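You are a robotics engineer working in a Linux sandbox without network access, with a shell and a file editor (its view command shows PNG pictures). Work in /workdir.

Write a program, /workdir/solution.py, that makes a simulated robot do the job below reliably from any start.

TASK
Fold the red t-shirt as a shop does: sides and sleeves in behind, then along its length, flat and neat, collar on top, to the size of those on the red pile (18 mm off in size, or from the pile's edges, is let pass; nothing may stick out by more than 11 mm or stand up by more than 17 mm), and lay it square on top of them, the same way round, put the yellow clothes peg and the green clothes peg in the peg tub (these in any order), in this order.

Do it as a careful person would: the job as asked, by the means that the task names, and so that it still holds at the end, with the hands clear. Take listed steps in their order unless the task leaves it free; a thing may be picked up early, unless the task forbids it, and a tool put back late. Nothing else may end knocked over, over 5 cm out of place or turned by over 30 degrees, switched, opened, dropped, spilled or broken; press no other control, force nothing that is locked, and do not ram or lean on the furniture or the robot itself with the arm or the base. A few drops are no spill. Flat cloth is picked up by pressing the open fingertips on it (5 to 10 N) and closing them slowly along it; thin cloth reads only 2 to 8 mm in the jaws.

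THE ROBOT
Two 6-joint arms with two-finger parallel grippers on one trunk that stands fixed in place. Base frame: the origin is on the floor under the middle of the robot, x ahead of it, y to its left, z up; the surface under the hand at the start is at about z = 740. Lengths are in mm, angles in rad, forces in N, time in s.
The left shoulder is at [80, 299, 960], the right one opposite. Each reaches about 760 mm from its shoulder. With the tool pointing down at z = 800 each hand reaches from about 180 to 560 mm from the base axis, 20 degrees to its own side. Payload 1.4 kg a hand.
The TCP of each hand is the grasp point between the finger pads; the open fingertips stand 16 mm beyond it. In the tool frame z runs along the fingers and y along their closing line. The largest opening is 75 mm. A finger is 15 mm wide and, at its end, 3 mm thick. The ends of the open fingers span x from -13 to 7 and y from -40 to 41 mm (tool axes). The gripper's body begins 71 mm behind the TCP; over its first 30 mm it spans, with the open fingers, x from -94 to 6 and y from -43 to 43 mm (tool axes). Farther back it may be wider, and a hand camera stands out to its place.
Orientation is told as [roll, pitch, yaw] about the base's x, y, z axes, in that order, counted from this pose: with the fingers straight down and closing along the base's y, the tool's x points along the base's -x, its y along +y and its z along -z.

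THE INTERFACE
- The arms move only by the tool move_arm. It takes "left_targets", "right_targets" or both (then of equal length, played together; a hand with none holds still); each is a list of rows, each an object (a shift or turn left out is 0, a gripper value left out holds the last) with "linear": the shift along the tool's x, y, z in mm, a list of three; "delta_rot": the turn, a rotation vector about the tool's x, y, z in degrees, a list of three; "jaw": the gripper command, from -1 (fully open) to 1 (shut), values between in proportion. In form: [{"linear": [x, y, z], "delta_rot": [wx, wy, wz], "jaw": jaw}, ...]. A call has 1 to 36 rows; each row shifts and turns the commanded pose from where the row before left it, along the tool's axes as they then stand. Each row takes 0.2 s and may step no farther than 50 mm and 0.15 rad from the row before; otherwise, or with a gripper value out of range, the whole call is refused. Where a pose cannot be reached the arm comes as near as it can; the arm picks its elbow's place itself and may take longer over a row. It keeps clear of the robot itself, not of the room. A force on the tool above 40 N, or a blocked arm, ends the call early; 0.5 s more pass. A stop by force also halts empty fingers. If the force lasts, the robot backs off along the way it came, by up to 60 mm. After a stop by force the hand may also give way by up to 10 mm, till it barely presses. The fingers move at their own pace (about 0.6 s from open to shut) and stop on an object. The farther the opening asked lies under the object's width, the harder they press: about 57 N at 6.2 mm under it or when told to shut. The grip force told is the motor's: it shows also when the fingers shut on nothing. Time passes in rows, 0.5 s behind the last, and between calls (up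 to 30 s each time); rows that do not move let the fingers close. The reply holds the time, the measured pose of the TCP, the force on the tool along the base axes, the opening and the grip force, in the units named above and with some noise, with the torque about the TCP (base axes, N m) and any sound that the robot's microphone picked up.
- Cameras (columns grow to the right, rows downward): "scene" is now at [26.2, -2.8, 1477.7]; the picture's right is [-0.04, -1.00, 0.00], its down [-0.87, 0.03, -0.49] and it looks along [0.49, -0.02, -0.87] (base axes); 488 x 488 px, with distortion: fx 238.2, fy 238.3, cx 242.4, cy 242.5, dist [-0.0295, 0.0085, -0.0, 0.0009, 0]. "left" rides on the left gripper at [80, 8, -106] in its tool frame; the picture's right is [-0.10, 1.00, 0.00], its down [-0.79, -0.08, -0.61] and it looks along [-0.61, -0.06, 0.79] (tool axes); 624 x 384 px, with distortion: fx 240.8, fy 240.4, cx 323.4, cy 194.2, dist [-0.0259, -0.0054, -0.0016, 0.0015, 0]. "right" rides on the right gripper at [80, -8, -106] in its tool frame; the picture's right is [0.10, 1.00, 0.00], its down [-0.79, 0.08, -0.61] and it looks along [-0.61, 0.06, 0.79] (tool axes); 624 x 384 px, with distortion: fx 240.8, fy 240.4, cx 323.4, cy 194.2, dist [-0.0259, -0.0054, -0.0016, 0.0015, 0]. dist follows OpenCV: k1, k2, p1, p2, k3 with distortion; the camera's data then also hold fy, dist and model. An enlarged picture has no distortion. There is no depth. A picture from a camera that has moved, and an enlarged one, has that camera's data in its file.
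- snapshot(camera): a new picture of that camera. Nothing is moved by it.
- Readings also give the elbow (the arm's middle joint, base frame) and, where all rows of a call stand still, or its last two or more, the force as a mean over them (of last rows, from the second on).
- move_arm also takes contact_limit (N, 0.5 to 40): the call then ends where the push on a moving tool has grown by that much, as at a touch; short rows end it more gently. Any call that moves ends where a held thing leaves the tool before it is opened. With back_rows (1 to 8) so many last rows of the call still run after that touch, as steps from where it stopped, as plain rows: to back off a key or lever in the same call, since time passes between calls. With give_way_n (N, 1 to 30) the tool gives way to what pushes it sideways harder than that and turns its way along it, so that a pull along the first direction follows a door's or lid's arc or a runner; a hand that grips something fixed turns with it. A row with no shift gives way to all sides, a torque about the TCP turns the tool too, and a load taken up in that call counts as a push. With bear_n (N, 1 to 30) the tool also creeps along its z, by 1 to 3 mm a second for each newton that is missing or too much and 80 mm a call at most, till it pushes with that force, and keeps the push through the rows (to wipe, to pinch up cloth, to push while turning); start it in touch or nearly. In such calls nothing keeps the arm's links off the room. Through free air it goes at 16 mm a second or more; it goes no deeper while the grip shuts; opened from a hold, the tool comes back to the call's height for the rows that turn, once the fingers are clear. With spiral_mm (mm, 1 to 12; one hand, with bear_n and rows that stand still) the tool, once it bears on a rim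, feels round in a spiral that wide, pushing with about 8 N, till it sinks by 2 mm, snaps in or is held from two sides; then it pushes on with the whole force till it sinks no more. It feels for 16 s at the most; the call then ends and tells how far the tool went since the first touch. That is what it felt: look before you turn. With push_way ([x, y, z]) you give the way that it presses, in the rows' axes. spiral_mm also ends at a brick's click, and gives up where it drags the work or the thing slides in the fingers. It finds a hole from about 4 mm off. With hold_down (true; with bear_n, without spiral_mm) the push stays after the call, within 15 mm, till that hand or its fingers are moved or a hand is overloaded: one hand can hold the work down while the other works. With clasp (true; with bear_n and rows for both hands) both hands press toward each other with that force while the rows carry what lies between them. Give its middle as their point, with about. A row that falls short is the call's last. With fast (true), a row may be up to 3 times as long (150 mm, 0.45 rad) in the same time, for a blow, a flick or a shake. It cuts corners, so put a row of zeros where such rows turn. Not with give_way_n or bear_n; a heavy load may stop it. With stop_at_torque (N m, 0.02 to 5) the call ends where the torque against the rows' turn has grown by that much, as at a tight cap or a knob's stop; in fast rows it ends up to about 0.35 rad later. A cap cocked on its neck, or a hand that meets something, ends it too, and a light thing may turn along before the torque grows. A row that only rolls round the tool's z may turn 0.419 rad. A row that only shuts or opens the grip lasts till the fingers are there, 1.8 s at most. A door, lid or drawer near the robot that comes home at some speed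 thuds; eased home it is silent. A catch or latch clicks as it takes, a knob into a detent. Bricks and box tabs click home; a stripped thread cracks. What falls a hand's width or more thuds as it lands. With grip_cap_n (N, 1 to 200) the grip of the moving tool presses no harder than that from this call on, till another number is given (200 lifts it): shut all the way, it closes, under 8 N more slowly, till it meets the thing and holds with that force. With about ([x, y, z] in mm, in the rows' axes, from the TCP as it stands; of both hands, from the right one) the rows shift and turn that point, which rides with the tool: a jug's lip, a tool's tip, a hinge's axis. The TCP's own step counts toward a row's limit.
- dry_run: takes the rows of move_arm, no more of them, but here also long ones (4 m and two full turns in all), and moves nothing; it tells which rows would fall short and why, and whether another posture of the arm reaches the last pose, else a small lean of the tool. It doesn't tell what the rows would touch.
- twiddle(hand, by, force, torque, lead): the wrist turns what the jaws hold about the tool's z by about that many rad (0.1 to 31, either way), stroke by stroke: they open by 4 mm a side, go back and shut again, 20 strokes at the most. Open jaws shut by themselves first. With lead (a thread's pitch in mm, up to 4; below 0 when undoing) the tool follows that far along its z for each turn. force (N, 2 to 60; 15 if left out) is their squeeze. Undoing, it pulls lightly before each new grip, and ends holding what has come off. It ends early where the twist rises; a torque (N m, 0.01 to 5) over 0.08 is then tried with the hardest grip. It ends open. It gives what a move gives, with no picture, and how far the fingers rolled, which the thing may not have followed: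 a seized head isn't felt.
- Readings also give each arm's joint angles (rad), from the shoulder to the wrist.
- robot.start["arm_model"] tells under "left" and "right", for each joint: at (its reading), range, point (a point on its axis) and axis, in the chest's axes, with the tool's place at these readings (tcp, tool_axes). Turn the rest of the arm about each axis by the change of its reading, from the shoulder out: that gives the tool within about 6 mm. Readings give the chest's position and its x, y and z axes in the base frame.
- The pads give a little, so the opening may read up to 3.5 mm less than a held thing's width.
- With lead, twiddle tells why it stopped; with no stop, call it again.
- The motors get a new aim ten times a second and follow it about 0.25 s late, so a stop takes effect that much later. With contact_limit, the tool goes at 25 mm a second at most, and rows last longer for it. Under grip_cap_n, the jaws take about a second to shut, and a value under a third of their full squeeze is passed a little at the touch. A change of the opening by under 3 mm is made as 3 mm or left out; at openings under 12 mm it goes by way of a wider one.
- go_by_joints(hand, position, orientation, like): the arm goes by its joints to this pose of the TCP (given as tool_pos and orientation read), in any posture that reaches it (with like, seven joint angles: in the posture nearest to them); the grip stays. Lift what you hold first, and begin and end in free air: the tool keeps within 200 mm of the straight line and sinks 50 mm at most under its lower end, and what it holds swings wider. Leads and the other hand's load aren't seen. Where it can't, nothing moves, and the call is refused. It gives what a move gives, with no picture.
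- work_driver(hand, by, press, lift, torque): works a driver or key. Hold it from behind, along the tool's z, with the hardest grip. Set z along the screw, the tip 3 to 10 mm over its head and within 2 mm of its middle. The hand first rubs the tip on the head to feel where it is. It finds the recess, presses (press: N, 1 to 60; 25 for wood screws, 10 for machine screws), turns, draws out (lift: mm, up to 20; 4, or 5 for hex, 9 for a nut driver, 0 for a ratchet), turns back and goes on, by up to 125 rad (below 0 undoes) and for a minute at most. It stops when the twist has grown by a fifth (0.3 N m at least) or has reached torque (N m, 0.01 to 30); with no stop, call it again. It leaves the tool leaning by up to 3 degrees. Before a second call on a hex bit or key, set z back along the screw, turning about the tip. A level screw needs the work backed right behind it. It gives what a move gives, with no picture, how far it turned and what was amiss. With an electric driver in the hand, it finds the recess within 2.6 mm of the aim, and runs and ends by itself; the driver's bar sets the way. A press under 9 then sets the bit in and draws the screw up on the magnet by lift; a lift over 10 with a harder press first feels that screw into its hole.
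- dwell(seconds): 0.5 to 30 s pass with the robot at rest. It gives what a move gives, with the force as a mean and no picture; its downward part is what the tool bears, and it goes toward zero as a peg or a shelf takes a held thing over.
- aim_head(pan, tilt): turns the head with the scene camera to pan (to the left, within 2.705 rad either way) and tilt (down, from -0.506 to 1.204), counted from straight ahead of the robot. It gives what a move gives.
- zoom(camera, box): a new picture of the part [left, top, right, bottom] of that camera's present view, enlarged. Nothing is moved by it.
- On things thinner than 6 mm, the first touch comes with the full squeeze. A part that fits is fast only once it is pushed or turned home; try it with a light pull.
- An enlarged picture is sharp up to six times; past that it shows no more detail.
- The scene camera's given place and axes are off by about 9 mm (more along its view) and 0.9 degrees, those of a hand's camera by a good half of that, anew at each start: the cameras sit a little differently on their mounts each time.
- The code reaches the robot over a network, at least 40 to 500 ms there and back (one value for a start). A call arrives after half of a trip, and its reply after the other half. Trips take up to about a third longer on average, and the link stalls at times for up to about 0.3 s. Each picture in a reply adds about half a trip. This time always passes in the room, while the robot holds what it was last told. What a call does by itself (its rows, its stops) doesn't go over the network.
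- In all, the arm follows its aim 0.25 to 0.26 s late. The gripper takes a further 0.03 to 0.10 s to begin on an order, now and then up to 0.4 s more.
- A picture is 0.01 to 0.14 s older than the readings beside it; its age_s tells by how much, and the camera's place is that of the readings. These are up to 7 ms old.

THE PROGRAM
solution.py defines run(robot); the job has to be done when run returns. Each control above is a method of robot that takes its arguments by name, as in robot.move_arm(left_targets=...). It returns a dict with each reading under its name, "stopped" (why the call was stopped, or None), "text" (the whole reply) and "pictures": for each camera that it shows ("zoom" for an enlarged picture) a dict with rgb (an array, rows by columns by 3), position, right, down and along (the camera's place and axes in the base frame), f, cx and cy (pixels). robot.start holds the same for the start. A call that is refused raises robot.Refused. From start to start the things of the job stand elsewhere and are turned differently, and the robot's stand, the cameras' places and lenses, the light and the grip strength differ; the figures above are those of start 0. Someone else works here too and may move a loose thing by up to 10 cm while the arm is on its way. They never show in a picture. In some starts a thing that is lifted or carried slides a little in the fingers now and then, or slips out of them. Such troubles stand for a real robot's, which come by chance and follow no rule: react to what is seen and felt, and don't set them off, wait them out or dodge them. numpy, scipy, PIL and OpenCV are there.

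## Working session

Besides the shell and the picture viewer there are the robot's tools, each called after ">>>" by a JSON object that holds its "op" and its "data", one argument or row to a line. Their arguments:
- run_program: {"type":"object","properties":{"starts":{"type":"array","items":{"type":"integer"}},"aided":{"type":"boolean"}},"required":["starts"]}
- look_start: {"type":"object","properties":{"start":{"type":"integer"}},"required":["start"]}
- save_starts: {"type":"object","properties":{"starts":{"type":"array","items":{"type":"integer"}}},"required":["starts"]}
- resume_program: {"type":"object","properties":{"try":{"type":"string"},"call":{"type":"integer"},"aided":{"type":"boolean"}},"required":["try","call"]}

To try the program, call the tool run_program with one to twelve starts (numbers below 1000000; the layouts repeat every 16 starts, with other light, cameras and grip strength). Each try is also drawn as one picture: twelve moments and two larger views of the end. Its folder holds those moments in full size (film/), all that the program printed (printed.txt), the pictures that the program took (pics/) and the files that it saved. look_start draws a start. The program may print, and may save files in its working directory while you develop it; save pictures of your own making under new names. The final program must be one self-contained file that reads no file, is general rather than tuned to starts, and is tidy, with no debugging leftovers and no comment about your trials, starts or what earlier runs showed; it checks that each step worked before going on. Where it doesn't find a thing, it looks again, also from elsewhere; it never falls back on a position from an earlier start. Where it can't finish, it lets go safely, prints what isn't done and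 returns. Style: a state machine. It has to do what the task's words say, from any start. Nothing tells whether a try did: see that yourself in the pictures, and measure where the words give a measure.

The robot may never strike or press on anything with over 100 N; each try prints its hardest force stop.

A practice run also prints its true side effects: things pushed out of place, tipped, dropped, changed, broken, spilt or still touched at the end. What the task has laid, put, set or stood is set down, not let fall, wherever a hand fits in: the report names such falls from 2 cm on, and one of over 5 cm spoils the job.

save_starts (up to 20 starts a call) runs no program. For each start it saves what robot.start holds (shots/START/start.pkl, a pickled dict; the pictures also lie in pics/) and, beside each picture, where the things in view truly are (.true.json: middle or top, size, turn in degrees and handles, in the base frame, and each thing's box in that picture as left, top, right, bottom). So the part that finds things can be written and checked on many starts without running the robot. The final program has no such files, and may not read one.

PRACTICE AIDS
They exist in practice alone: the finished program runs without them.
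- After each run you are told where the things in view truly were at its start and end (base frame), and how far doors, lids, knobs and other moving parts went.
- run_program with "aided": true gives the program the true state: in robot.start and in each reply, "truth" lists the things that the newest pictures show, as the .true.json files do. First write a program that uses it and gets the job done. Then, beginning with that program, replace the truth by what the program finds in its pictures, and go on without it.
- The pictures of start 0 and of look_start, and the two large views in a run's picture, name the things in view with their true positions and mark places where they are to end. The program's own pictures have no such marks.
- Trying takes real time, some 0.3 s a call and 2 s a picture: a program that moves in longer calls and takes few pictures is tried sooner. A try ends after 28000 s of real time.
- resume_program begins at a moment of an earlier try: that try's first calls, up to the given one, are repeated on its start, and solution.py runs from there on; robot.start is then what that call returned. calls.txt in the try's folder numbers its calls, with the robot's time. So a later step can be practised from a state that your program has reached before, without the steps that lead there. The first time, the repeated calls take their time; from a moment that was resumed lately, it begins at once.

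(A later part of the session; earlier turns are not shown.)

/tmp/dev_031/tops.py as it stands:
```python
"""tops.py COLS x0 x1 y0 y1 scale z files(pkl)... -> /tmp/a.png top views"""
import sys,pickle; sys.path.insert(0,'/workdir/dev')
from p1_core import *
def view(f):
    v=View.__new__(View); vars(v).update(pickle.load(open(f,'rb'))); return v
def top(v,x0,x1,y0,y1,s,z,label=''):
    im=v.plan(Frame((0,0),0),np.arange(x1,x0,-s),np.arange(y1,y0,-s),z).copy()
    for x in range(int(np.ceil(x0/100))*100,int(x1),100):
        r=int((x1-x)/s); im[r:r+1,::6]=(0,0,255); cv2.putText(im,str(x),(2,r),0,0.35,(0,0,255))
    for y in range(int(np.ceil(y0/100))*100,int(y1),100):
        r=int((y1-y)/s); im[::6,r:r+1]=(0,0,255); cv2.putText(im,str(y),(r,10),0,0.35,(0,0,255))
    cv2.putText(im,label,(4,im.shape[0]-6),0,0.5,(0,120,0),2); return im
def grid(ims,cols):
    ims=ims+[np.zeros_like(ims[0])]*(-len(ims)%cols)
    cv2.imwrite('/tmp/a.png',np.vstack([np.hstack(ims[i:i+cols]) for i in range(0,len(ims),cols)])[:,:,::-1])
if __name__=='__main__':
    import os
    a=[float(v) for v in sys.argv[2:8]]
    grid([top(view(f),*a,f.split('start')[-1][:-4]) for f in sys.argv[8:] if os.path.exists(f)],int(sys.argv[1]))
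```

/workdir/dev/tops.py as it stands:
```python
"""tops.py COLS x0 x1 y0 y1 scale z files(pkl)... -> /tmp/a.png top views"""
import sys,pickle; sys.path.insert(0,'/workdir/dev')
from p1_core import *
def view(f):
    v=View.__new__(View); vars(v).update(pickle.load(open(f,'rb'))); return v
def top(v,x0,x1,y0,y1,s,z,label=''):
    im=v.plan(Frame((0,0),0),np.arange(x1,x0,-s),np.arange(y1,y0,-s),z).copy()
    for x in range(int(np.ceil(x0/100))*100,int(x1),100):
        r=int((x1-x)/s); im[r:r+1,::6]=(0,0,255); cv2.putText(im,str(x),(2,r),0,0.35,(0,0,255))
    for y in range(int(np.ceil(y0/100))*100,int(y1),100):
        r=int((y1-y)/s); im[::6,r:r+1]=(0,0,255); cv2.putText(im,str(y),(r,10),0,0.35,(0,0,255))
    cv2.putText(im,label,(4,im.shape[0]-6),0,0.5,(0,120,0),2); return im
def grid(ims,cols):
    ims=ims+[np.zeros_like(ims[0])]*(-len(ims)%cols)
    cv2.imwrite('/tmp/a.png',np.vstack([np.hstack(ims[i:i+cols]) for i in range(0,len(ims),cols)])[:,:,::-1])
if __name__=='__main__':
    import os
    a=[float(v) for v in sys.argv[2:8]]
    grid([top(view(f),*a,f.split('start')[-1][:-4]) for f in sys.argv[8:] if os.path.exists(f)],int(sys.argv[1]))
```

>>> {"op": "run_program", "data": {
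  "starts": [144,145,146,147,148,149,150,151,152,153,154,158],
  "aided": true
}}

```text
start 144: the program ran to its end; ended at 353 s after 278 calls; force stops 0; side effects: none; picture: runs/040_start144/film.png
truly, at the start (base frame, mm): red t-shirt middle [457.0, -104.0, 742.0], its own corners (two of the hem, then the upper outer ends) [[197.0, 78.0, 742.0], [197.0, -286.0, 743.0], [584.0, -378.0, 742.0], [584.0, 170.0, 742.0]], the middle of its top edge [681.0, -104.0, 742.0], 100% lying open; yellow clothes peg middle [304.0, 363.0, 748.0], turned 162.0 degrees; tub top [435.0, 290.0, 744.0], turned -90.0 degrees; green clothes peg middle [339.0, 225.0, 748.0], turned -67.0 degrees; peg tub middle [435.0, 290.0, 760.0], turned -90.0 degrees
truly, at the end (base frame, mm): red t-shirt middle [345.0, -521.0, 798.0], its own corners (two of the hem, then the upper outer ends) [[443.0, -488.0, 783.0], [422.0, -534.0, 787.0], [383.0, -571.0, 801.0], [395.0, -565.0, 812.0]], the middle of its top edge [475.0, -521.0, 788.0], 26% lying open; yellow clothes peg middle [410.0, 288.0, 752.0], turned 91.0 degrees; tub top [432.0, 290.0, 744.0], turned -90.0 degrees; green clothes peg middle [444.0, 293.0, 752.0], turned -92.0 degrees; folded red t-shirt middle [365.0, -519.0, 771.0], turned -91.0 degrees; folded red t-shirt middle [363.0, -525.0, 750.0], turned -93.0 degrees; peg tub middle [432.0, 290.0, 760.0], turned -90.0 degrees
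t 352.8 undone []

start 145: the program ran to its end; ended at 351 s after 266 calls; force stops 0; side effects: none; picture: runs/040_start145/film.png
truly, at the start (base frame, mm): red t-shirt middle [448.0, -185.0, 742.0], its own corners (two of the hem, then the upper outer ends) [[186.0, -6.0, 742.0], [191.0, -371.0, 743.0], [578.0, -458.0, 742.0], [571.0, 91.0, 742.0]], the middle of its top edge [672.0, -182.0, 742.0], 100% lying open; yellow clothes peg middle [345.0, 145.0, 748.0], turned -109.0 degrees; tub top [435.0, 190.0, 744.0], turned -90.0 degrees; green clothes peg middle [238.0, 128.0, 748.0], turned 124.0 degrees; peg tub middle [435.0, 190.0, 760.0], turned -90.0 degrees
truly, at the end (base frame, mm): red t-shirt middle [340.0, -585.0, 795.0], its own corners (two of the hem, then the upper outer ends) [[443.0, -549.0, 791.0], [426.0, -611.0, 794.0], [390.0, -574.0, 787.0], [385.0, -615.0, 812.0]], the middle of its top edge [462.0, -580.0, 783.0], 29% lying open; yellow clothes peg middle [414.0, 195.0, 752.0], turned -93.0 degrees; tub top [435.0, 186.0, 744.0], turned -92.0 degrees; green clothes peg middle [448.0, 187.0, 752.0], turned 87.0 degrees; folded red t-shirt middle [358.0, -581.0, 771.0], turned -87.0 degrees; folded red t-shirt middle [360.0, -582.0, 750.0], turned -87.0 degrees; peg tub middle [435.0, 186.0, 760.0], turned -92.0 degrees
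t 350.9 undone []

start 146: the program ran to its end; ended at 374 s after 307 calls; force stops 0; side effects: none; picture: runs/040_start146/film.png
truly, at the start (base frame, mm): red t-shirt middle [507.0, -250.0, 742.0], its own corners (two of the hem, then the upper outer ends) [[242.0, -75.0, 742.0], [253.0, -439.0, 743.0], [641.0, -521.0, 742.0], [626.0, 28.0, 742.0]], the middle of its top edge [731.0, -244.0, 742.0], 100% lying open; yellow clothes peg middle [382.0, 193.0, 748.0], turned 110.0 degrees; tub top [485.0, 140.0, 744.0], turned -90.0 degrees; green clothes peg middle [364.0, -13.0, 748.0], turned -179.0 degrees; peg tub middle [485.0, 140.0, 760.0], turned -90.0 degrees
truly, at the end (base frame, mm): red t-shirt middle [422.0, -674.0, 795.0], its own corners (two of the hem, then the upper outer ends) [[503.0, -652.0, 784.0], [506.0, -717.0, 792.0], [477.0, -644.0, 802.0], [480.0, -688.0, 811.0]], the middle of its top edge [551.0, -666.0, 783.0], 28% lying open; yellow clothes peg middle [466.0, 143.0, 752.0], turned 88.0 degrees; tub top [486.0, 139.0, 744.0], turned -91.0 degrees; green clothes peg middle [501.0, 142.0, 752.0], turned 92.0 degrees; peg tub middle [486.0, 139.0, 760.0], turned -91.0 degrees; folded red t-shirt middle [437.0, -679.0, 771.0], turned -89.0 degrees; folded red t-shirt middle [428.0, -683.0, 750.0], turned -91.0 degrees
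t 374.1 undone []

start 147: the program ran to its end; ended at 362 s after 296 calls; force stops 0; side effects: none; picture: runs/040_start147/film.png
truly, at the start (base frame, mm): red t-shirt middle [494.0, -245.0, 742.0], its own corners (two of the hem, then the upper outer ends) [[234.0, -63.0, 742.0], [234.0, -427.0, 743.0], [621.0, -520.0, 743.0], [621.0, 29.0, 743.0]], the middle of its top edge [718.0, -245.0, 742.0], 100% lying open; yellow clothes peg middle [335.0, 137.0, 748.0], turned -81.0 degrees; tub top [485.0, 140.0, 744.0], turned -90.0 degrees; green clothes peg middle [342.0, 43.0, 748.0], turned -178.0 degrees; peg tub middle [485.0, 140.0, 760.0], turned -90.0 degrees
truly, at the end (base frame, mm): red t-shirt middle [380.0, -648.0, 797.0], its own corners (two of the hem, then the upper outer ends) [[464.0, -629.0, 784.0], [456.0, -667.0, 785.0], [424.0, -706.0, 798.0], [433.0, -680.0, 817.0]], the middle of its top edge [503.0, -642.0, 783.0], 27% lying open; yellow clothes peg middle [470.0, 143.0, 752.0], turned -86.0 degrees; tub top [489.0, 140.0, 744.0], turned -90.0 degrees; green clothes peg middle [501.0, 140.0, 752.0], turned 92.0 degrees; folded red t-shirt middle [398.0, -644.0, 771.0], turned -89.0 degrees; folded red t-shirt middle [395.0, -648.0, 750.0], turned -92.0 degrees; peg tub middle [489.0, 140.0, 760.0], turned -90.0 degrees
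t 361.8 undone []

start 148: the program ran to its end; ended at 333 s after 303 calls; force stops 0; side effects: none; picture: runs/040_start148/film.png
truly, at the start (base frame, mm): red t-shirt middle [494.0, -295.0, 742.0], its own corners (two of the hem, then the upper outer ends) [[234.0, -113.0, 742.0], [234.0, -477.0, 743.0], [621.0, -569.0, 743.0], [621.0, -21.0, 743.0]], the middle of its top edge [718.0, -295.0, 742.0], 100% lying open; yellow clothes peg middle [322.0, 144.0, 748.0], turned -77.0 degrees; tub top [485.0, 90.0, 744.0], turned -90.0 degrees; green clothes peg middle [310.0, 54.0, 748.0], turned -146.0 degrees; peg tub middle [485.0, 90.0, 760.0], turned -90.0 degrees
truly, at the end (base frame, mm): red t-shirt middle [345.0, -717.0, 795.0], its own corners (two of the hem, then the upper outer ends) [[432.0, -703.0, 787.0], [427.0, -751.0, 789.0], [382.0, -710.0, 786.0], [399.0, -736.0, 804.0]], the middle of its top edge [472.0, -716.0, 787.0], 29% lying open; yellow clothes peg middle [466.0, 92.0, 752.0], turned -90.0 degrees; tub top [485.0, 90.0, 744.0], turned -90.0 degrees; green clothes peg middle [498.0, 92.0, 752.0], turned 91.0 degrees; folded red t-shirt middle [361.0, -723.0, 750.0], turned -93.0 degrees; peg tub middle [485.0, 90.0, 760.0], turned -90.0 degrees
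put_pegs: the green peg is not in the fingers
t 333.5 undone []

start 149: the program ran to its end; ended at 389 s after 296 calls; force stops 0; side effects: none; picture: runs/040_start149/film.png
truly, at the start (base frame, mm): red t-shirt middle [524.0, -289.0, 742.0], its own corners (two of the hem, then the upper outer ends) [[270.0, -99.0, 742.0], [259.0, -464.0, 743.0], [642.0, -567.0, 743.0], [659.0, -19.0, 742.0]], the middle of its top edge [748.0, -296.0, 742.0], 100% lying open; yellow clothes peg middle [337.0, 168.0, 748.0], turned -113.0 degrees; tub top [535.0, 90.0, 744.0], turned -90.0 degrees; green clothes peg middle [391.0, 12.0, 748.0], turned 108.0 degrees; peg tub middle [535.0, 90.0, 760.0], turned -90.0 degrees
truly, at the end (base frame, mm): red t-shirt middle [443.0, -680.0, 795.0], its own corners (two of the hem, then the upper outer ends) [[554.0, -649.0, 790.0], [511.0, -768.0, 802.0], [502.0, -693.0, 797.0], [483.0, -705.0, 806.0]], the middle of its top edge [566.0, -693.0, 783.0], 29% lying open; yellow clothes peg middle [516.0, 88.0, 752.0], turned -87.0 degrees; tub top [535.0, 90.0, 744.0], turned -90.0 degrees; green clothes peg middle [548.0, 92.0, 752.0], turned -93.0 degrees; folded red t-shirt middle [457.0, -691.0, 771.0], turned -102.0 degrees; folded red t-shirt middle [456.0, -697.0, 750.0], turned -104.0 degrees; peg tub middle [535.0, 90.0, 760.0], turned -90.0 degrees
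t 389.0 undone []

start 150: the program ran to its end; ended at 353 s after 289 calls; force stops 0; side effects: none; picture: runs/040_start150/film.png
truly, at the start (base frame, mm): red t-shirt middle [444.0, -245.0, 742.0], its own corners (two of the hem, then the upper outer ends) [[184.0, -63.0, 742.0], [184.0, -427.0, 743.0], [571.0, -520.0, 743.0], [571.0, 29.0, 743.0]], the middle of its top edge [668.0, -245.0, 742.0], 100% lying open; yellow clothes peg middle [217.0, 217.0, 748.0], turned -1.0 degrees; tub top [435.0, 140.0, 744.0], turned -90.0 degrees; green clothes peg middle [281.0, 74.0, 748.0], turned 4.0 degrees; peg tub middle [435.0, 140.0, 760.0], turned -90.0 degrees
truly, at the end (base frame, mm): red t-shirt middle [407.0, -660.0, 794.0], its own corners (two of the hem, then the upper outer ends) [[487.0, -633.0, 783.0], [493.0, -698.0, 790.0], [458.0, -651.0, 791.0], [476.0, -689.0, 806.0]], the middle of its top edge [532.0, -657.0, 783.0], 30% lying open; yellow clothes peg middle [417.0, 144.0, 752.0], turned -91.0 degrees; tub top [435.0, 140.0, 744.0], turned -90.0 degrees; green clothes peg middle [447.0, 143.0, 752.0], turned -88.0 degrees; peg tub middle [435.0, 140.0, 760.0], turned -90.0 degrees; folded red t-shirt middle [424.0, -671.0, 750.0], turned -95.0 degrees
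check_shirt: the shirt does not lie square on the pile
t 353.4 undone ['shirt']

start 151: the program ran to its end; ended at 363 s after 280 calls; force stops 0; side effects: none; picture: runs/040_start151/film.png
truly, at the start (base frame, mm): red t-shirt middle [459.0, -194.0, 742.0], its own corners (two of the hem, then the upper outer ends) [[196.0, -17.0, 742.0], [203.0, -382.0, 743.0], [591.0, -465.0, 743.0], [580.0, 83.0, 742.0]], the middle of its top edge [683.0, -189.0, 742.0], 100% lying open; yellow clothes peg middle [282.0, 242.0, 748.0], turned 173.0 degrees; tub top [435.0, 190.0, 744.0], turned -90.0 degrees; green clothes peg middle [350.0, 44.0, 748.0], turned -141.0 degrees; peg tub middle [435.0, 190.0, 760.0], turned -90.0 degrees
truly, at the end (base frame, mm): red t-shirt middle [338.0, -579.0, 795.0], its own corners (two of the hem, then the upper outer ends) [[452.0, -567.0, 789.0], [416.0, -621.0, 798.0], [409.0, -607.0, 803.0], [389.0, -598.0, 811.0]], the middle of its top edge [464.0, -598.0, 783.0], 30% lying open; yellow clothes peg middle [410.0, 189.0, 752.0], turned 90.0 degrees; tub top [433.0, 189.0, 744.0], turned -91.0 degrees; green clothes peg middle [443.0, 190.0, 752.0], turned 91.0 degrees; folded red t-shirt middle [347.0, -584.0, 771.0], turned -101.0 degrees; folded red t-shirt middle [345.0, -594.0, 750.0], turned -103.0 degrees; peg tub middle [433.0, 189.0, 760.0], turned -91.0 degrees
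t 362.9 undone []

start 152: the program ran to its end; ended at 282 s after 256 calls; force stops 0; side effects: none; picture: runs/040_start152/film.png
truly, at the start (base frame, mm): red t-shirt middle [494.0, -95.0, 742.0], its own corners (two of the hem, then the upper outer ends) [[234.0, 87.0, 742.0], [234.0, -277.0, 743.0], [621.0, -370.0, 743.0], [621.0, 179.0, 743.0]], the middle of its top edge [718.0, -95.0, 742.0], 100% lying open; yellow clothes peg middle [362.0, 314.0, 748.0], turned 3.0 degrees; tub top [485.0, 290.0, 744.0], turned -90.0 degrees; green clothes peg middle [265.0, 125.0, 748.0], turned 168.0 degrees; peg tub middle [485.0, 290.0, 760.0], turned -90.0 degrees; folded red t-shirt middle [361.0, -420.0, 771.0], turned -88.0 degrees; folded red t-shirt middle [359.0, -427.0, 750.0], turned -91.0 degrees
truly, at the end (base frame, mm): red t-shirt middle [351.0, -413.0, 794.0], its own corners (two of the hem, then the upper outer ends) [[457.0, -384.0, 803.0], [443.0, -453.0, 798.0], [412.0, -399.0, 787.0], [397.0, -443.0, 810.0]], the middle of its top edge [473.0, -409.0, 784.0], 29% lying open; yellow clothes peg middle [473.0, 288.0, 752.0], turned 90.0 degrees; tub top [491.0, 290.0, 744.0], turned -90.0 degrees; green clothes peg middle [505.0, 285.0, 752.0], turned 89.0 degrees; folded red t-shirt middle [362.0, -416.0, 771.0], turned -89.0 degrees; folded red t-shirt middle [360.0, -419.0, 750.0], turned -90.0 degrees; peg tub middle [491.0, 290.0, 760.0], turned -90.0 degrees
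t 281.7 undone []

start 153: the program ran to its end; ended at 347 s after 267 calls; force stops 0; side effects: none; picture: runs/040_start153/film.png
truly, at the start (base frame, mm): red t-shirt middle [454.0, -89.0, 742.0], its own corners (two of the hem, then the upper outer ends) [[186.0, 82.0, 742.0], [203.0, -283.0, 743.0], [593.0, -357.0, 742.0], [568.0, 191.0, 742.0]], the middle of its top edge [678.0, -79.0, 742.0], 100% lying open; yellow clothes peg middle [219.0, 344.0, 748.0], turned -113.0 degrees; tub top [435.0, 290.0, 744.0], turned -90.0 degrees; green clothes peg middle [264.0, 244.0, 748.0], turned 26.0 degrees; peg tub middle [435.0, 290.0, 760.0], turned -90.0 degrees
truly, at the end (base frame, mm): red t-shirt middle [352.0, -474.0, 795.0], its own corners (two of the hem, then the upper outer ends) [[448.0, -399.0, 791.0], [451.0, -466.0, 791.0], [400.0, -451.0, 799.0], [399.0, -490.0, 811.0]], the middle of its top edge [469.0, -444.0, 784.0], 28% lying open; yellow clothes peg middle [412.0, 291.0, 752.0], turned -93.0 degrees; tub top [435.0, 289.0, 744.0], turned -90.0 degrees; green clothes peg middle [450.0, 289.0, 752.0], turned 89.0 degrees; folded red t-shirt middle [366.0, -466.0, 771.0], turned -76.0 degrees; peg tub middle [435.0, 289.0, 760.0], turned -90.0 degrees; folded red t-shirt middle [367.0, -465.0, 750.0], turned -78.0 degrees
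t 346.5 undone []

start 154: the program ran to its end; ended at 417 s after 273 calls; force stops 0; side effects: none; picture: runs/040_start154/film.png
truly, at the start (base frame, mm): red t-shirt middle [444.0, -245.0, 742.0], its own corners (two of the hem, then the upper outer ends) [[184.0, -63.0, 742.0], [184.0, -427.0, 743.0], [571.0, -520.0, 743.0], [571.0, 29.0, 743.0]], the middle of its top edge [668.0, -245.0, 742.0], 100% lying open; yellow clothes peg middle [241.0, 176.0, 748.0], turned 33.0 degrees; tub top [435.0, 140.0, 744.0], turned -90.0 degrees; green clothes peg middle [301.0, 75.0, 748.0], turned -15.0 degrees; peg tub middle [435.0, 140.0, 760.0], turned -90.0 degrees
truly, at the end (base frame, mm): red t-shirt middle [333.0, -644.0, 795.0], its own corners (two of the hem, then the upper outer ends) [[430.0, -578.0, 786.0], [413.0, -680.0, 786.0], [405.0, -632.0, 785.0], [393.0, -661.0, 808.0]], the middle of its top edge [461.0, -600.0, 772.0], 30% lying open; yellow clothes peg middle [413.0, 141.0, 752.0], turned -95.0 degrees; tub top [433.0, 138.0, 744.0], turned -93.0 degrees; green clothes peg middle [446.0, 140.0, 752.0], turned -93.0 degrees; peg tub middle [433.0, 138.0, 760.0], turned -93.0 degrees; folded red t-shirt middle [341.0, -643.0, 750.0], turned -74.0 degrees
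t 416.8 undone []

start 158: the program ran to its end; ended at 351 s after 275 calls; force stops 0; side effects: none; picture: runs/040_start158/film.png
truly, at the start (base frame, mm): red t-shirt middle [452.0, -103.0, 742.0], its own corners (two of the hem, then the upper outer ends) [[196.0, 84.0, 742.0], [189.0, -281.0, 743.0], [573.0, -380.0, 743.0], [584.0, 169.0, 742.0]], the middle of its top edge [676.0, -108.0, 742.0], 100% lying open; yellow clothes peg middle [323.0, 427.0, 748.0], turned -7.0 degrees; tub top [435.0, 290.0, 744.0], turned -90.0 degrees; green clothes peg middle [373.0, 141.0, 748.0], turned -29.0 degrees; peg tub middle [435.0, 290.0, 760.0], turned -90.0 degrees
truly, at the end (base frame, mm): red t-shirt middle [354.0, -507.0, 795.0], its own corners (two of the hem, then the upper outer ends) [[454.0, -441.0, 787.0], [477.0, -559.0, 791.0], [406.0, -535.0, 795.0], [398.0, -548.0, 810.0]], the middle of its top edge [472.0, -488.0, 783.0], 27% lying open; yellow clothes peg middle [421.0, 290.0, 752.0], turned -92.0 degrees; tub top [441.0, 290.0, 744.0], turned -90.0 degrees; green clothes peg middle [453.0, 292.0, 752.0], turned -90.0 degrees; folded red t-shirt middle [368.0, -501.0, 771.0], turned -78.0 degrees; folded red t-shirt middle [369.0, -498.0, 750.0], turned -79.0 degrees; peg tub middle [441.0, 290.0, 760.0], turned -90.0 degrees
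t 351.3 undone []
```

```bash
cd /workdir; for s in 144 145 146 147 148 149 150 151 152 153 154 158; do echo "== $s"; grep -E "VARIANT|strip widths|packet|TOP|REL|TROUBLE|grip widths" runs/040_start$s/log.txt | cut -c1-220; done; cat dev/onpile.py; cat dev/sides.py
```

```text
== 144
VARIANT 0
strip widths [207.5 194. ] length 490.93750310503606 489.6555310499962 edges [ 100.2 -102.7]
grip widths [6.7, 7.7]
grip widths [6.7, 7.2]
packet [-125.5 -114.1] [126.1 109.1] [251.5 223.2] print [-29.8  -0.7]
TOP laid 825.0
REL laid centre [-19, 3, 798] corners [[112, -84, 791], [108, 90, 787], [-114, 104, 813], [-114, -93, 807]] own [[78, 38, 783], [59, -8, 787], [20, -46, 801], [32, -40, 812]]
TOP end 825.0
REL end centre [-20, -2, 798] corners [[111, -91, 790], [107, 85, 787], [-115, 99, 813], [-115, -99, 806]] own [[77, 32, 783], [57, -14, 787], [19, -52, 801], [31, -45, 812]]
== 145
VARIANT 1
strip widths [212.5 211.9] length 490.90197781658077 489.0 edges [ 105.4 -108.4]
grip widths [6.3, 6.5]
grip widths [6.7, 6.9]
packet [-136.  -117.4] [118.  110.4] [254.  227.9] print [-35.4   4. ]
TOP laid 818.0
REL laid centre [-18, 2, 795] corners [[99, -104, 795], [109, 99, 795], [-113, 107, 804], [-131, -94, 806]] own [[87, 32, 791], [67, -29, 794], [33, 10, 787], [25, -30, 812]]
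TOP end 817.0
REL end centre [-18, -3, 795] corners [[98, -108, 794], [107, 96, 795], [-114, 102, 804], [-132, -100, 805]] own [[87, 28, 791], [66, -34, 794], [32, 5, 787], [25, -35, 812]]
== 146
VARIANT 2
strip widths [207.2 200.9] length 486.75071984791686 489.0 edges [ 101.3 -103.3]
grip widths [6.8, 6.5]
grip widths [6.5, 7.2]
packet [-137.  -102.7] [123.8 114.9] [260.8 217.6] print [-24.9  14. ]
TOP laid 822.0
REL laid centre [-15, 9, 795] corners [[113, -76, 790], [113, 109, 783], [-116, 111, 809], [-119, -88, 810]] own [[67, 29, 784], [68, -35, 792], [41, 39, 802], [43, -6, 811]]
TOP end 822.0
REL end centre [-15, 5, 795] corners [[114, -80, 789], [112, 105, 784], [-117, 106, 809], [-119, -93, 809]] own [[66, 26, 784], [68, -39, 792], [41, 34, 802], [43, -10, 811]]
== 147
VARIANT 3
strip widths [198.  196.3] length 482.9538346647061 487.9466258593223 edges [  99.3 -100. ]
grip widths [6.8, 6.5]
grip widths [6.5, 6.8]
packet [-134.3 -109.8] [120.3 109.8] [254.6 219.6] print [-30.2   4.1]
TOP laid 825.0
REL laid centre [-18, 1, 797] corners [[108, -88, 789], [106, 107, 784], [-124, 101, 802], [-119, -101, 805]] own [[66, 19, 784], [59, -19, 785], [26, -58, 798], [35, -32, 817]]
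TOP end 825.0
REL end centre [-18, -4, 797] corners [[107, -93, 789], [105, 102, 784], [-123, 97, 802], [-121, -105, 804]] own [[66, 14, 784], [58, -24, 785], [25, -62, 798], [34, -37, 817]]
== 148
VARIANT 4
strip widths [207.6 215. ] length 487.56184752545283 489.0 edges [ 105.  -106.5]
grip widths [6.4, 7.6]
grip widths [6.7, 6.7]
packet [-134.  -108.1] [120.5 123.3] [254.5 231.4] print [-33.5  12.4]
TOP laid 819.0
REL laid centre [-18, 7, 795] corners [[99, -92, 786], [104, 118, 778], [-114, 118, 794], [-131, -92, 804]] own [[69, 23, 787], [65, -26, 789], [20, 15, 786], [38, -11, 804]]
TOP end 819.0
REL end centre [-17, 5, 795] corners [[102, 116, 777], [-112, 118, 794], [-131, -93, 804], [98, -95, 786]] own [[70, 20, 787], [65, -28, 789], [20, 12, 786], [37, -13, 804]]
TROUBLE put_pegs the green peg is not in the fingers
== 149
VARIANT 5
strip widths [229.8 215.2] length 489.16145639441004 489.16145639441004 edges [ 110.9 -114.1]
grip widths [5.0, 7.3]
grip widths [6.4, 6.7]
packet [-130.2 -118.6] [122.3 120.5] [252.5 239.1] print [-34.2  15.4]
TOP laid 816.0
REL laid centre [-16, 10, 795] corners [[107, -82, 794], [100, 123, 801], [-115, 121, 799], [-115, -107, 801]] own [[85, 65, 790], [69, -62, 802], [45, 10, 797], [29, -8, 806]]
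TOP end 816.0
REL end centre [-16, 8, 795] corners [[99, 120, 800], [-114, 120, 800], [-116, -108, 799], [106, -84, 793]] own [[86, 61, 790], [69, -64, 802], [44, 7, 797], [28, -8, 806]]
== 150
VARIANT 6
strip widths [214.1 208.3] length 493.0855732985906 489.0 edges [ 105.9 -110.8]
grip widths [6.2, 6.7]
grip widths [6.6, 6.6]
packet [-144.  -111.6] [120.4 120.7] [264.4 232.4] print [-38.3  14.8]
TOP laid 817.0
REL laid centre [-20, 6, 794] corners [[91, -109, 788], [103, 116, 789], [-123, 112, 788], [-130, -100, 802]] own [[58, 37, 784], [68, -29, 790], [31, 17, 791], [51, -19, 806]]
TROUBLE check_shirt the shirt does not lie square on the pile
TOP end 817.0
REL end centre [-20, 4, 794] corners [[102, 114, 790], [-123, 110, 790], [-131, -102, 801], [91, -110, 787]] own [[58, 35, 783], [68, -30, 790], [30, 16, 791], [50, -21, 806]]
== 151
VARIANT 7
strip widths [208.9 218.1] length 492.01937958692326 489.97793226279543 edges [ 107.2 -110.4]
grip widths [7.1, 4.8]
grip widths [6.7, 6.7]
packet [-129.7 -119.3] [128.1 114.3] [257.8 233.7] print [-28.9  11. ]
TOP laid 820.0
REL laid centre [-10, 4, 795] corners [[99, -111, 795], [106, 112, 779], [-110, 112, 800], [-116, -100, 787]] own [[100, 38, 790], [75, -21, 799], [65, -9, 804], [44, -5, 811]]
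TOP end 820.0
REL end centre [-10, 3, 795] corners [[105, 111, 781], [-109, 111, 800], [-115, -101, 786], [99, -112, 794]] own [[100, 37, 789], [75, -23, 798], [65, -11, 803], [44, -6, 811]]
== 152
VARIANT 8
strip widths [208.  213.3] length 485.9686199804024 487.09297316463415 edges [ 104.9 -106.9]
grip widths [7.0, 6.2]
grip widths [6.6, 6.6]
packet [-130.9 -109.2] [122.7 114.5] [253.6 223.7] print [-32.5  11. ]
TOP laid 817.0
REL laid centre [-12, 5, 794] corners [[106, -96, 799], [111, 105, 791], [-108, 115, 800], [-120, -96, 797]] own [[94, 31, 804], [80, -37, 797], [50, 18, 787], [34, -26, 810]]
TOP end 817.0
REL end centre [-11, 3, 794] corners [[110, 104, 790], [-108, 112, 800], [-120, -98, 797], [106, -96, 799]] own [[96, 30, 803], [80, -38, 798], [50, 16, 787], [35, -28, 810]]
== 153
VARIANT 9
strip widths [209.3 204. ] length 489.5823676076391 489.0 edges [ 102.7 -104.1]
grip widths [6.6, 6.9]
grip widths [6.6, 6.6]
packet [-131.3 -112.2] [119.7 110.6] [251.  222.8] print [-35.8  -1. ]
TOP laid 818.0
REL laid centre [-16, 1, 795] corners [[108, -99, 799], [97, 110, 789], [-122, 101, 801], [-122, -103, 803]] own [[96, 50, 791], [82, -16, 791], [37, 11, 799], [26, -26, 811]]
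TOP end 818.0
REL end centre [-16, -4, 795] corners [[108, -103, 799], [97, 106, 790], [-122, 95, 802], [-121, -108, 802]] own [[96, 45, 791], [82, -21, 791], [37, 6, 799], [26, -31, 811]]
== 154
VARIANT 10
strip widths [203.3 220.8] length 499.00122610242613 489.0 edges [ 105.2 -107.4]
grip widths [4.8, 5.9]
grip widths [6.3, 7.8]
packet [-136.6 -121.7] [135.  124.2] [271.6 246. ] print [-27.   25.1]
TOP laid 828.0
REL laid centre [-8, 8, 795] corners [[116, -79, 790], [114, 118, 782], [-107, 118, 803], [-110, -87, 822]] own [[102, 49, 787], [63, -45, 786], [64, 3, 785], [47, -22, 808]]
TOP end 827.0
REL end centre [-7, 6, 795] corners [[118, -80, 790], [112, 120, 779], [-106, 115, 802], [-110, -90, 821]] own [[102, 48, 786], [63, -47, 786], [66, 1, 785], [48, -24, 808]]
== 158
VARIANT 14
strip widths [222.3 185.9] length 493.5816597058135 490.93573121604305 edges [ 101.5 -103.4]
grip widths [5.6, 6.9]
grip widths [6.6, 6.6]
packet [-132.3 -105.9] [122.2 110.2] [254.5 216.1] print [-36.9   6.8]
TOP laid 825.0
REL laid centre [-15, 0, 795] corners [[106, -87, 803], [98, 100, 793], [-108, 107, 817], [-120, -92, 805]] own [[96, 44, 787], [95, -76, 792], [30, -38, 795], [20, -49, 810]]
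TOP end 826.0
REL end centre [-15, -3, 795] corners [[105, -91, 802], [97, 98, 793], [-108, 103, 817], [-121, -95, 804]] own [[97, 41, 787], [95, -79, 791], [30, -41, 795], [20, -52, 810]]
"""onpile.py RUN [GLOB] [z] -> top views in the pile's frame (as the program saw it)"""
import sys,re,glob,os; sys.path.insert(0,'/workdir/dev')
from tops import *
run=sys.argv[1]; name=sys.argv[2] if len(sys.argv)>2 else 'v*_load'; z=float(sys.argv[3]) if len(sys.argv)>3 else 793; ims=[]
only=os.environ.get('ONLY','').split()
for d in sorted(glob.glob(f'/workdir/runs/{run}*'),key=lambda d:int(re.findall(r'\d+',d)[-1])):
    fs=sorted(glob.glob(f'{d}/{name}.pkl')); st=f'{d}/state_check_shirt.pkl'
    if only and d.split('start')[-1] not in only: continue
    if not fs or not os.path.exists(st): continue
    p=pickle.load(open(st,'rb'))['job']['pile'][1]; F=Frame(p['origin'],p['angle']); s=float(os.environ.get('S',0.75))
    im=view(fs[0]).plan(F,np.arange(170,-170,-s),np.arange(160,-160,-s),z).copy()
    for g,c in ((0,(0,0,255)),(18,(0,160,0))):
        cv2.rectangle(im,(int((160-107.5-g)/s),int((170-122-g)/s)),(int((160+107.5+g)/s),int((170+122+g)/s)),c,1)
    cv2.putText(im,d.split('start')[-1],(4,16),0,0.6,(0,0,0),2); ims.append(im)
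grid(ims,min(int(os.environ.get('C',4)),len(ims)))
"""sides.py RUN NAME: side views, rectified onto the pile's middle plane"""
import sys,re,glob,os; sys.path.insert(0,'/workdir/dev')
from tops import *
ims=[]
for d in sorted(glob.glob(f'/workdir/runs/{sys.argv[1]}*'),key=lambda d:int(re.findall(r'\d+',d)[-1])):
    f=f'{d}/{sys.argv[2]}.pkl'
    if not os.path.exists(f): continue
    p=pickle.load(open(f'{d}/state_check_shirt.pkl','rb'))['job']['pile'][1]; F=Frame(p['origin'],p['angle']); v=view(f); s=0.6
    us,zs=np.arange(190,-190,-s),np.arange(850,715,-s); U,Z=np.meshgrid(us,zs)
    P=np.dstack([F.world(np.stack([U,0*U+float(os.environ.get('V',40))],-1)),Z]); px=v.project(P).astype(np.float32)
    im=cv2.remap(v.rgb,px[...,0],px[...,1],cv2.INTER_CUBIC)
    for z in (781,802,819): im[int((850-z)/s),::6]=(0,0,255)
    cv2.putText(im,d.split('start')[-1]+f' cam z {v.place[2]:.0f}',(4,16),0,0.6,(0,0,0),2); ims.append(im)
grid(ims,3)
```

```bash
cd /workdir; python3 dev/onpile.py 040; cp /tmp/a.png /tmp/b.png;  python3 dev/sides.py 040 side1
```

```text
(no output)
```

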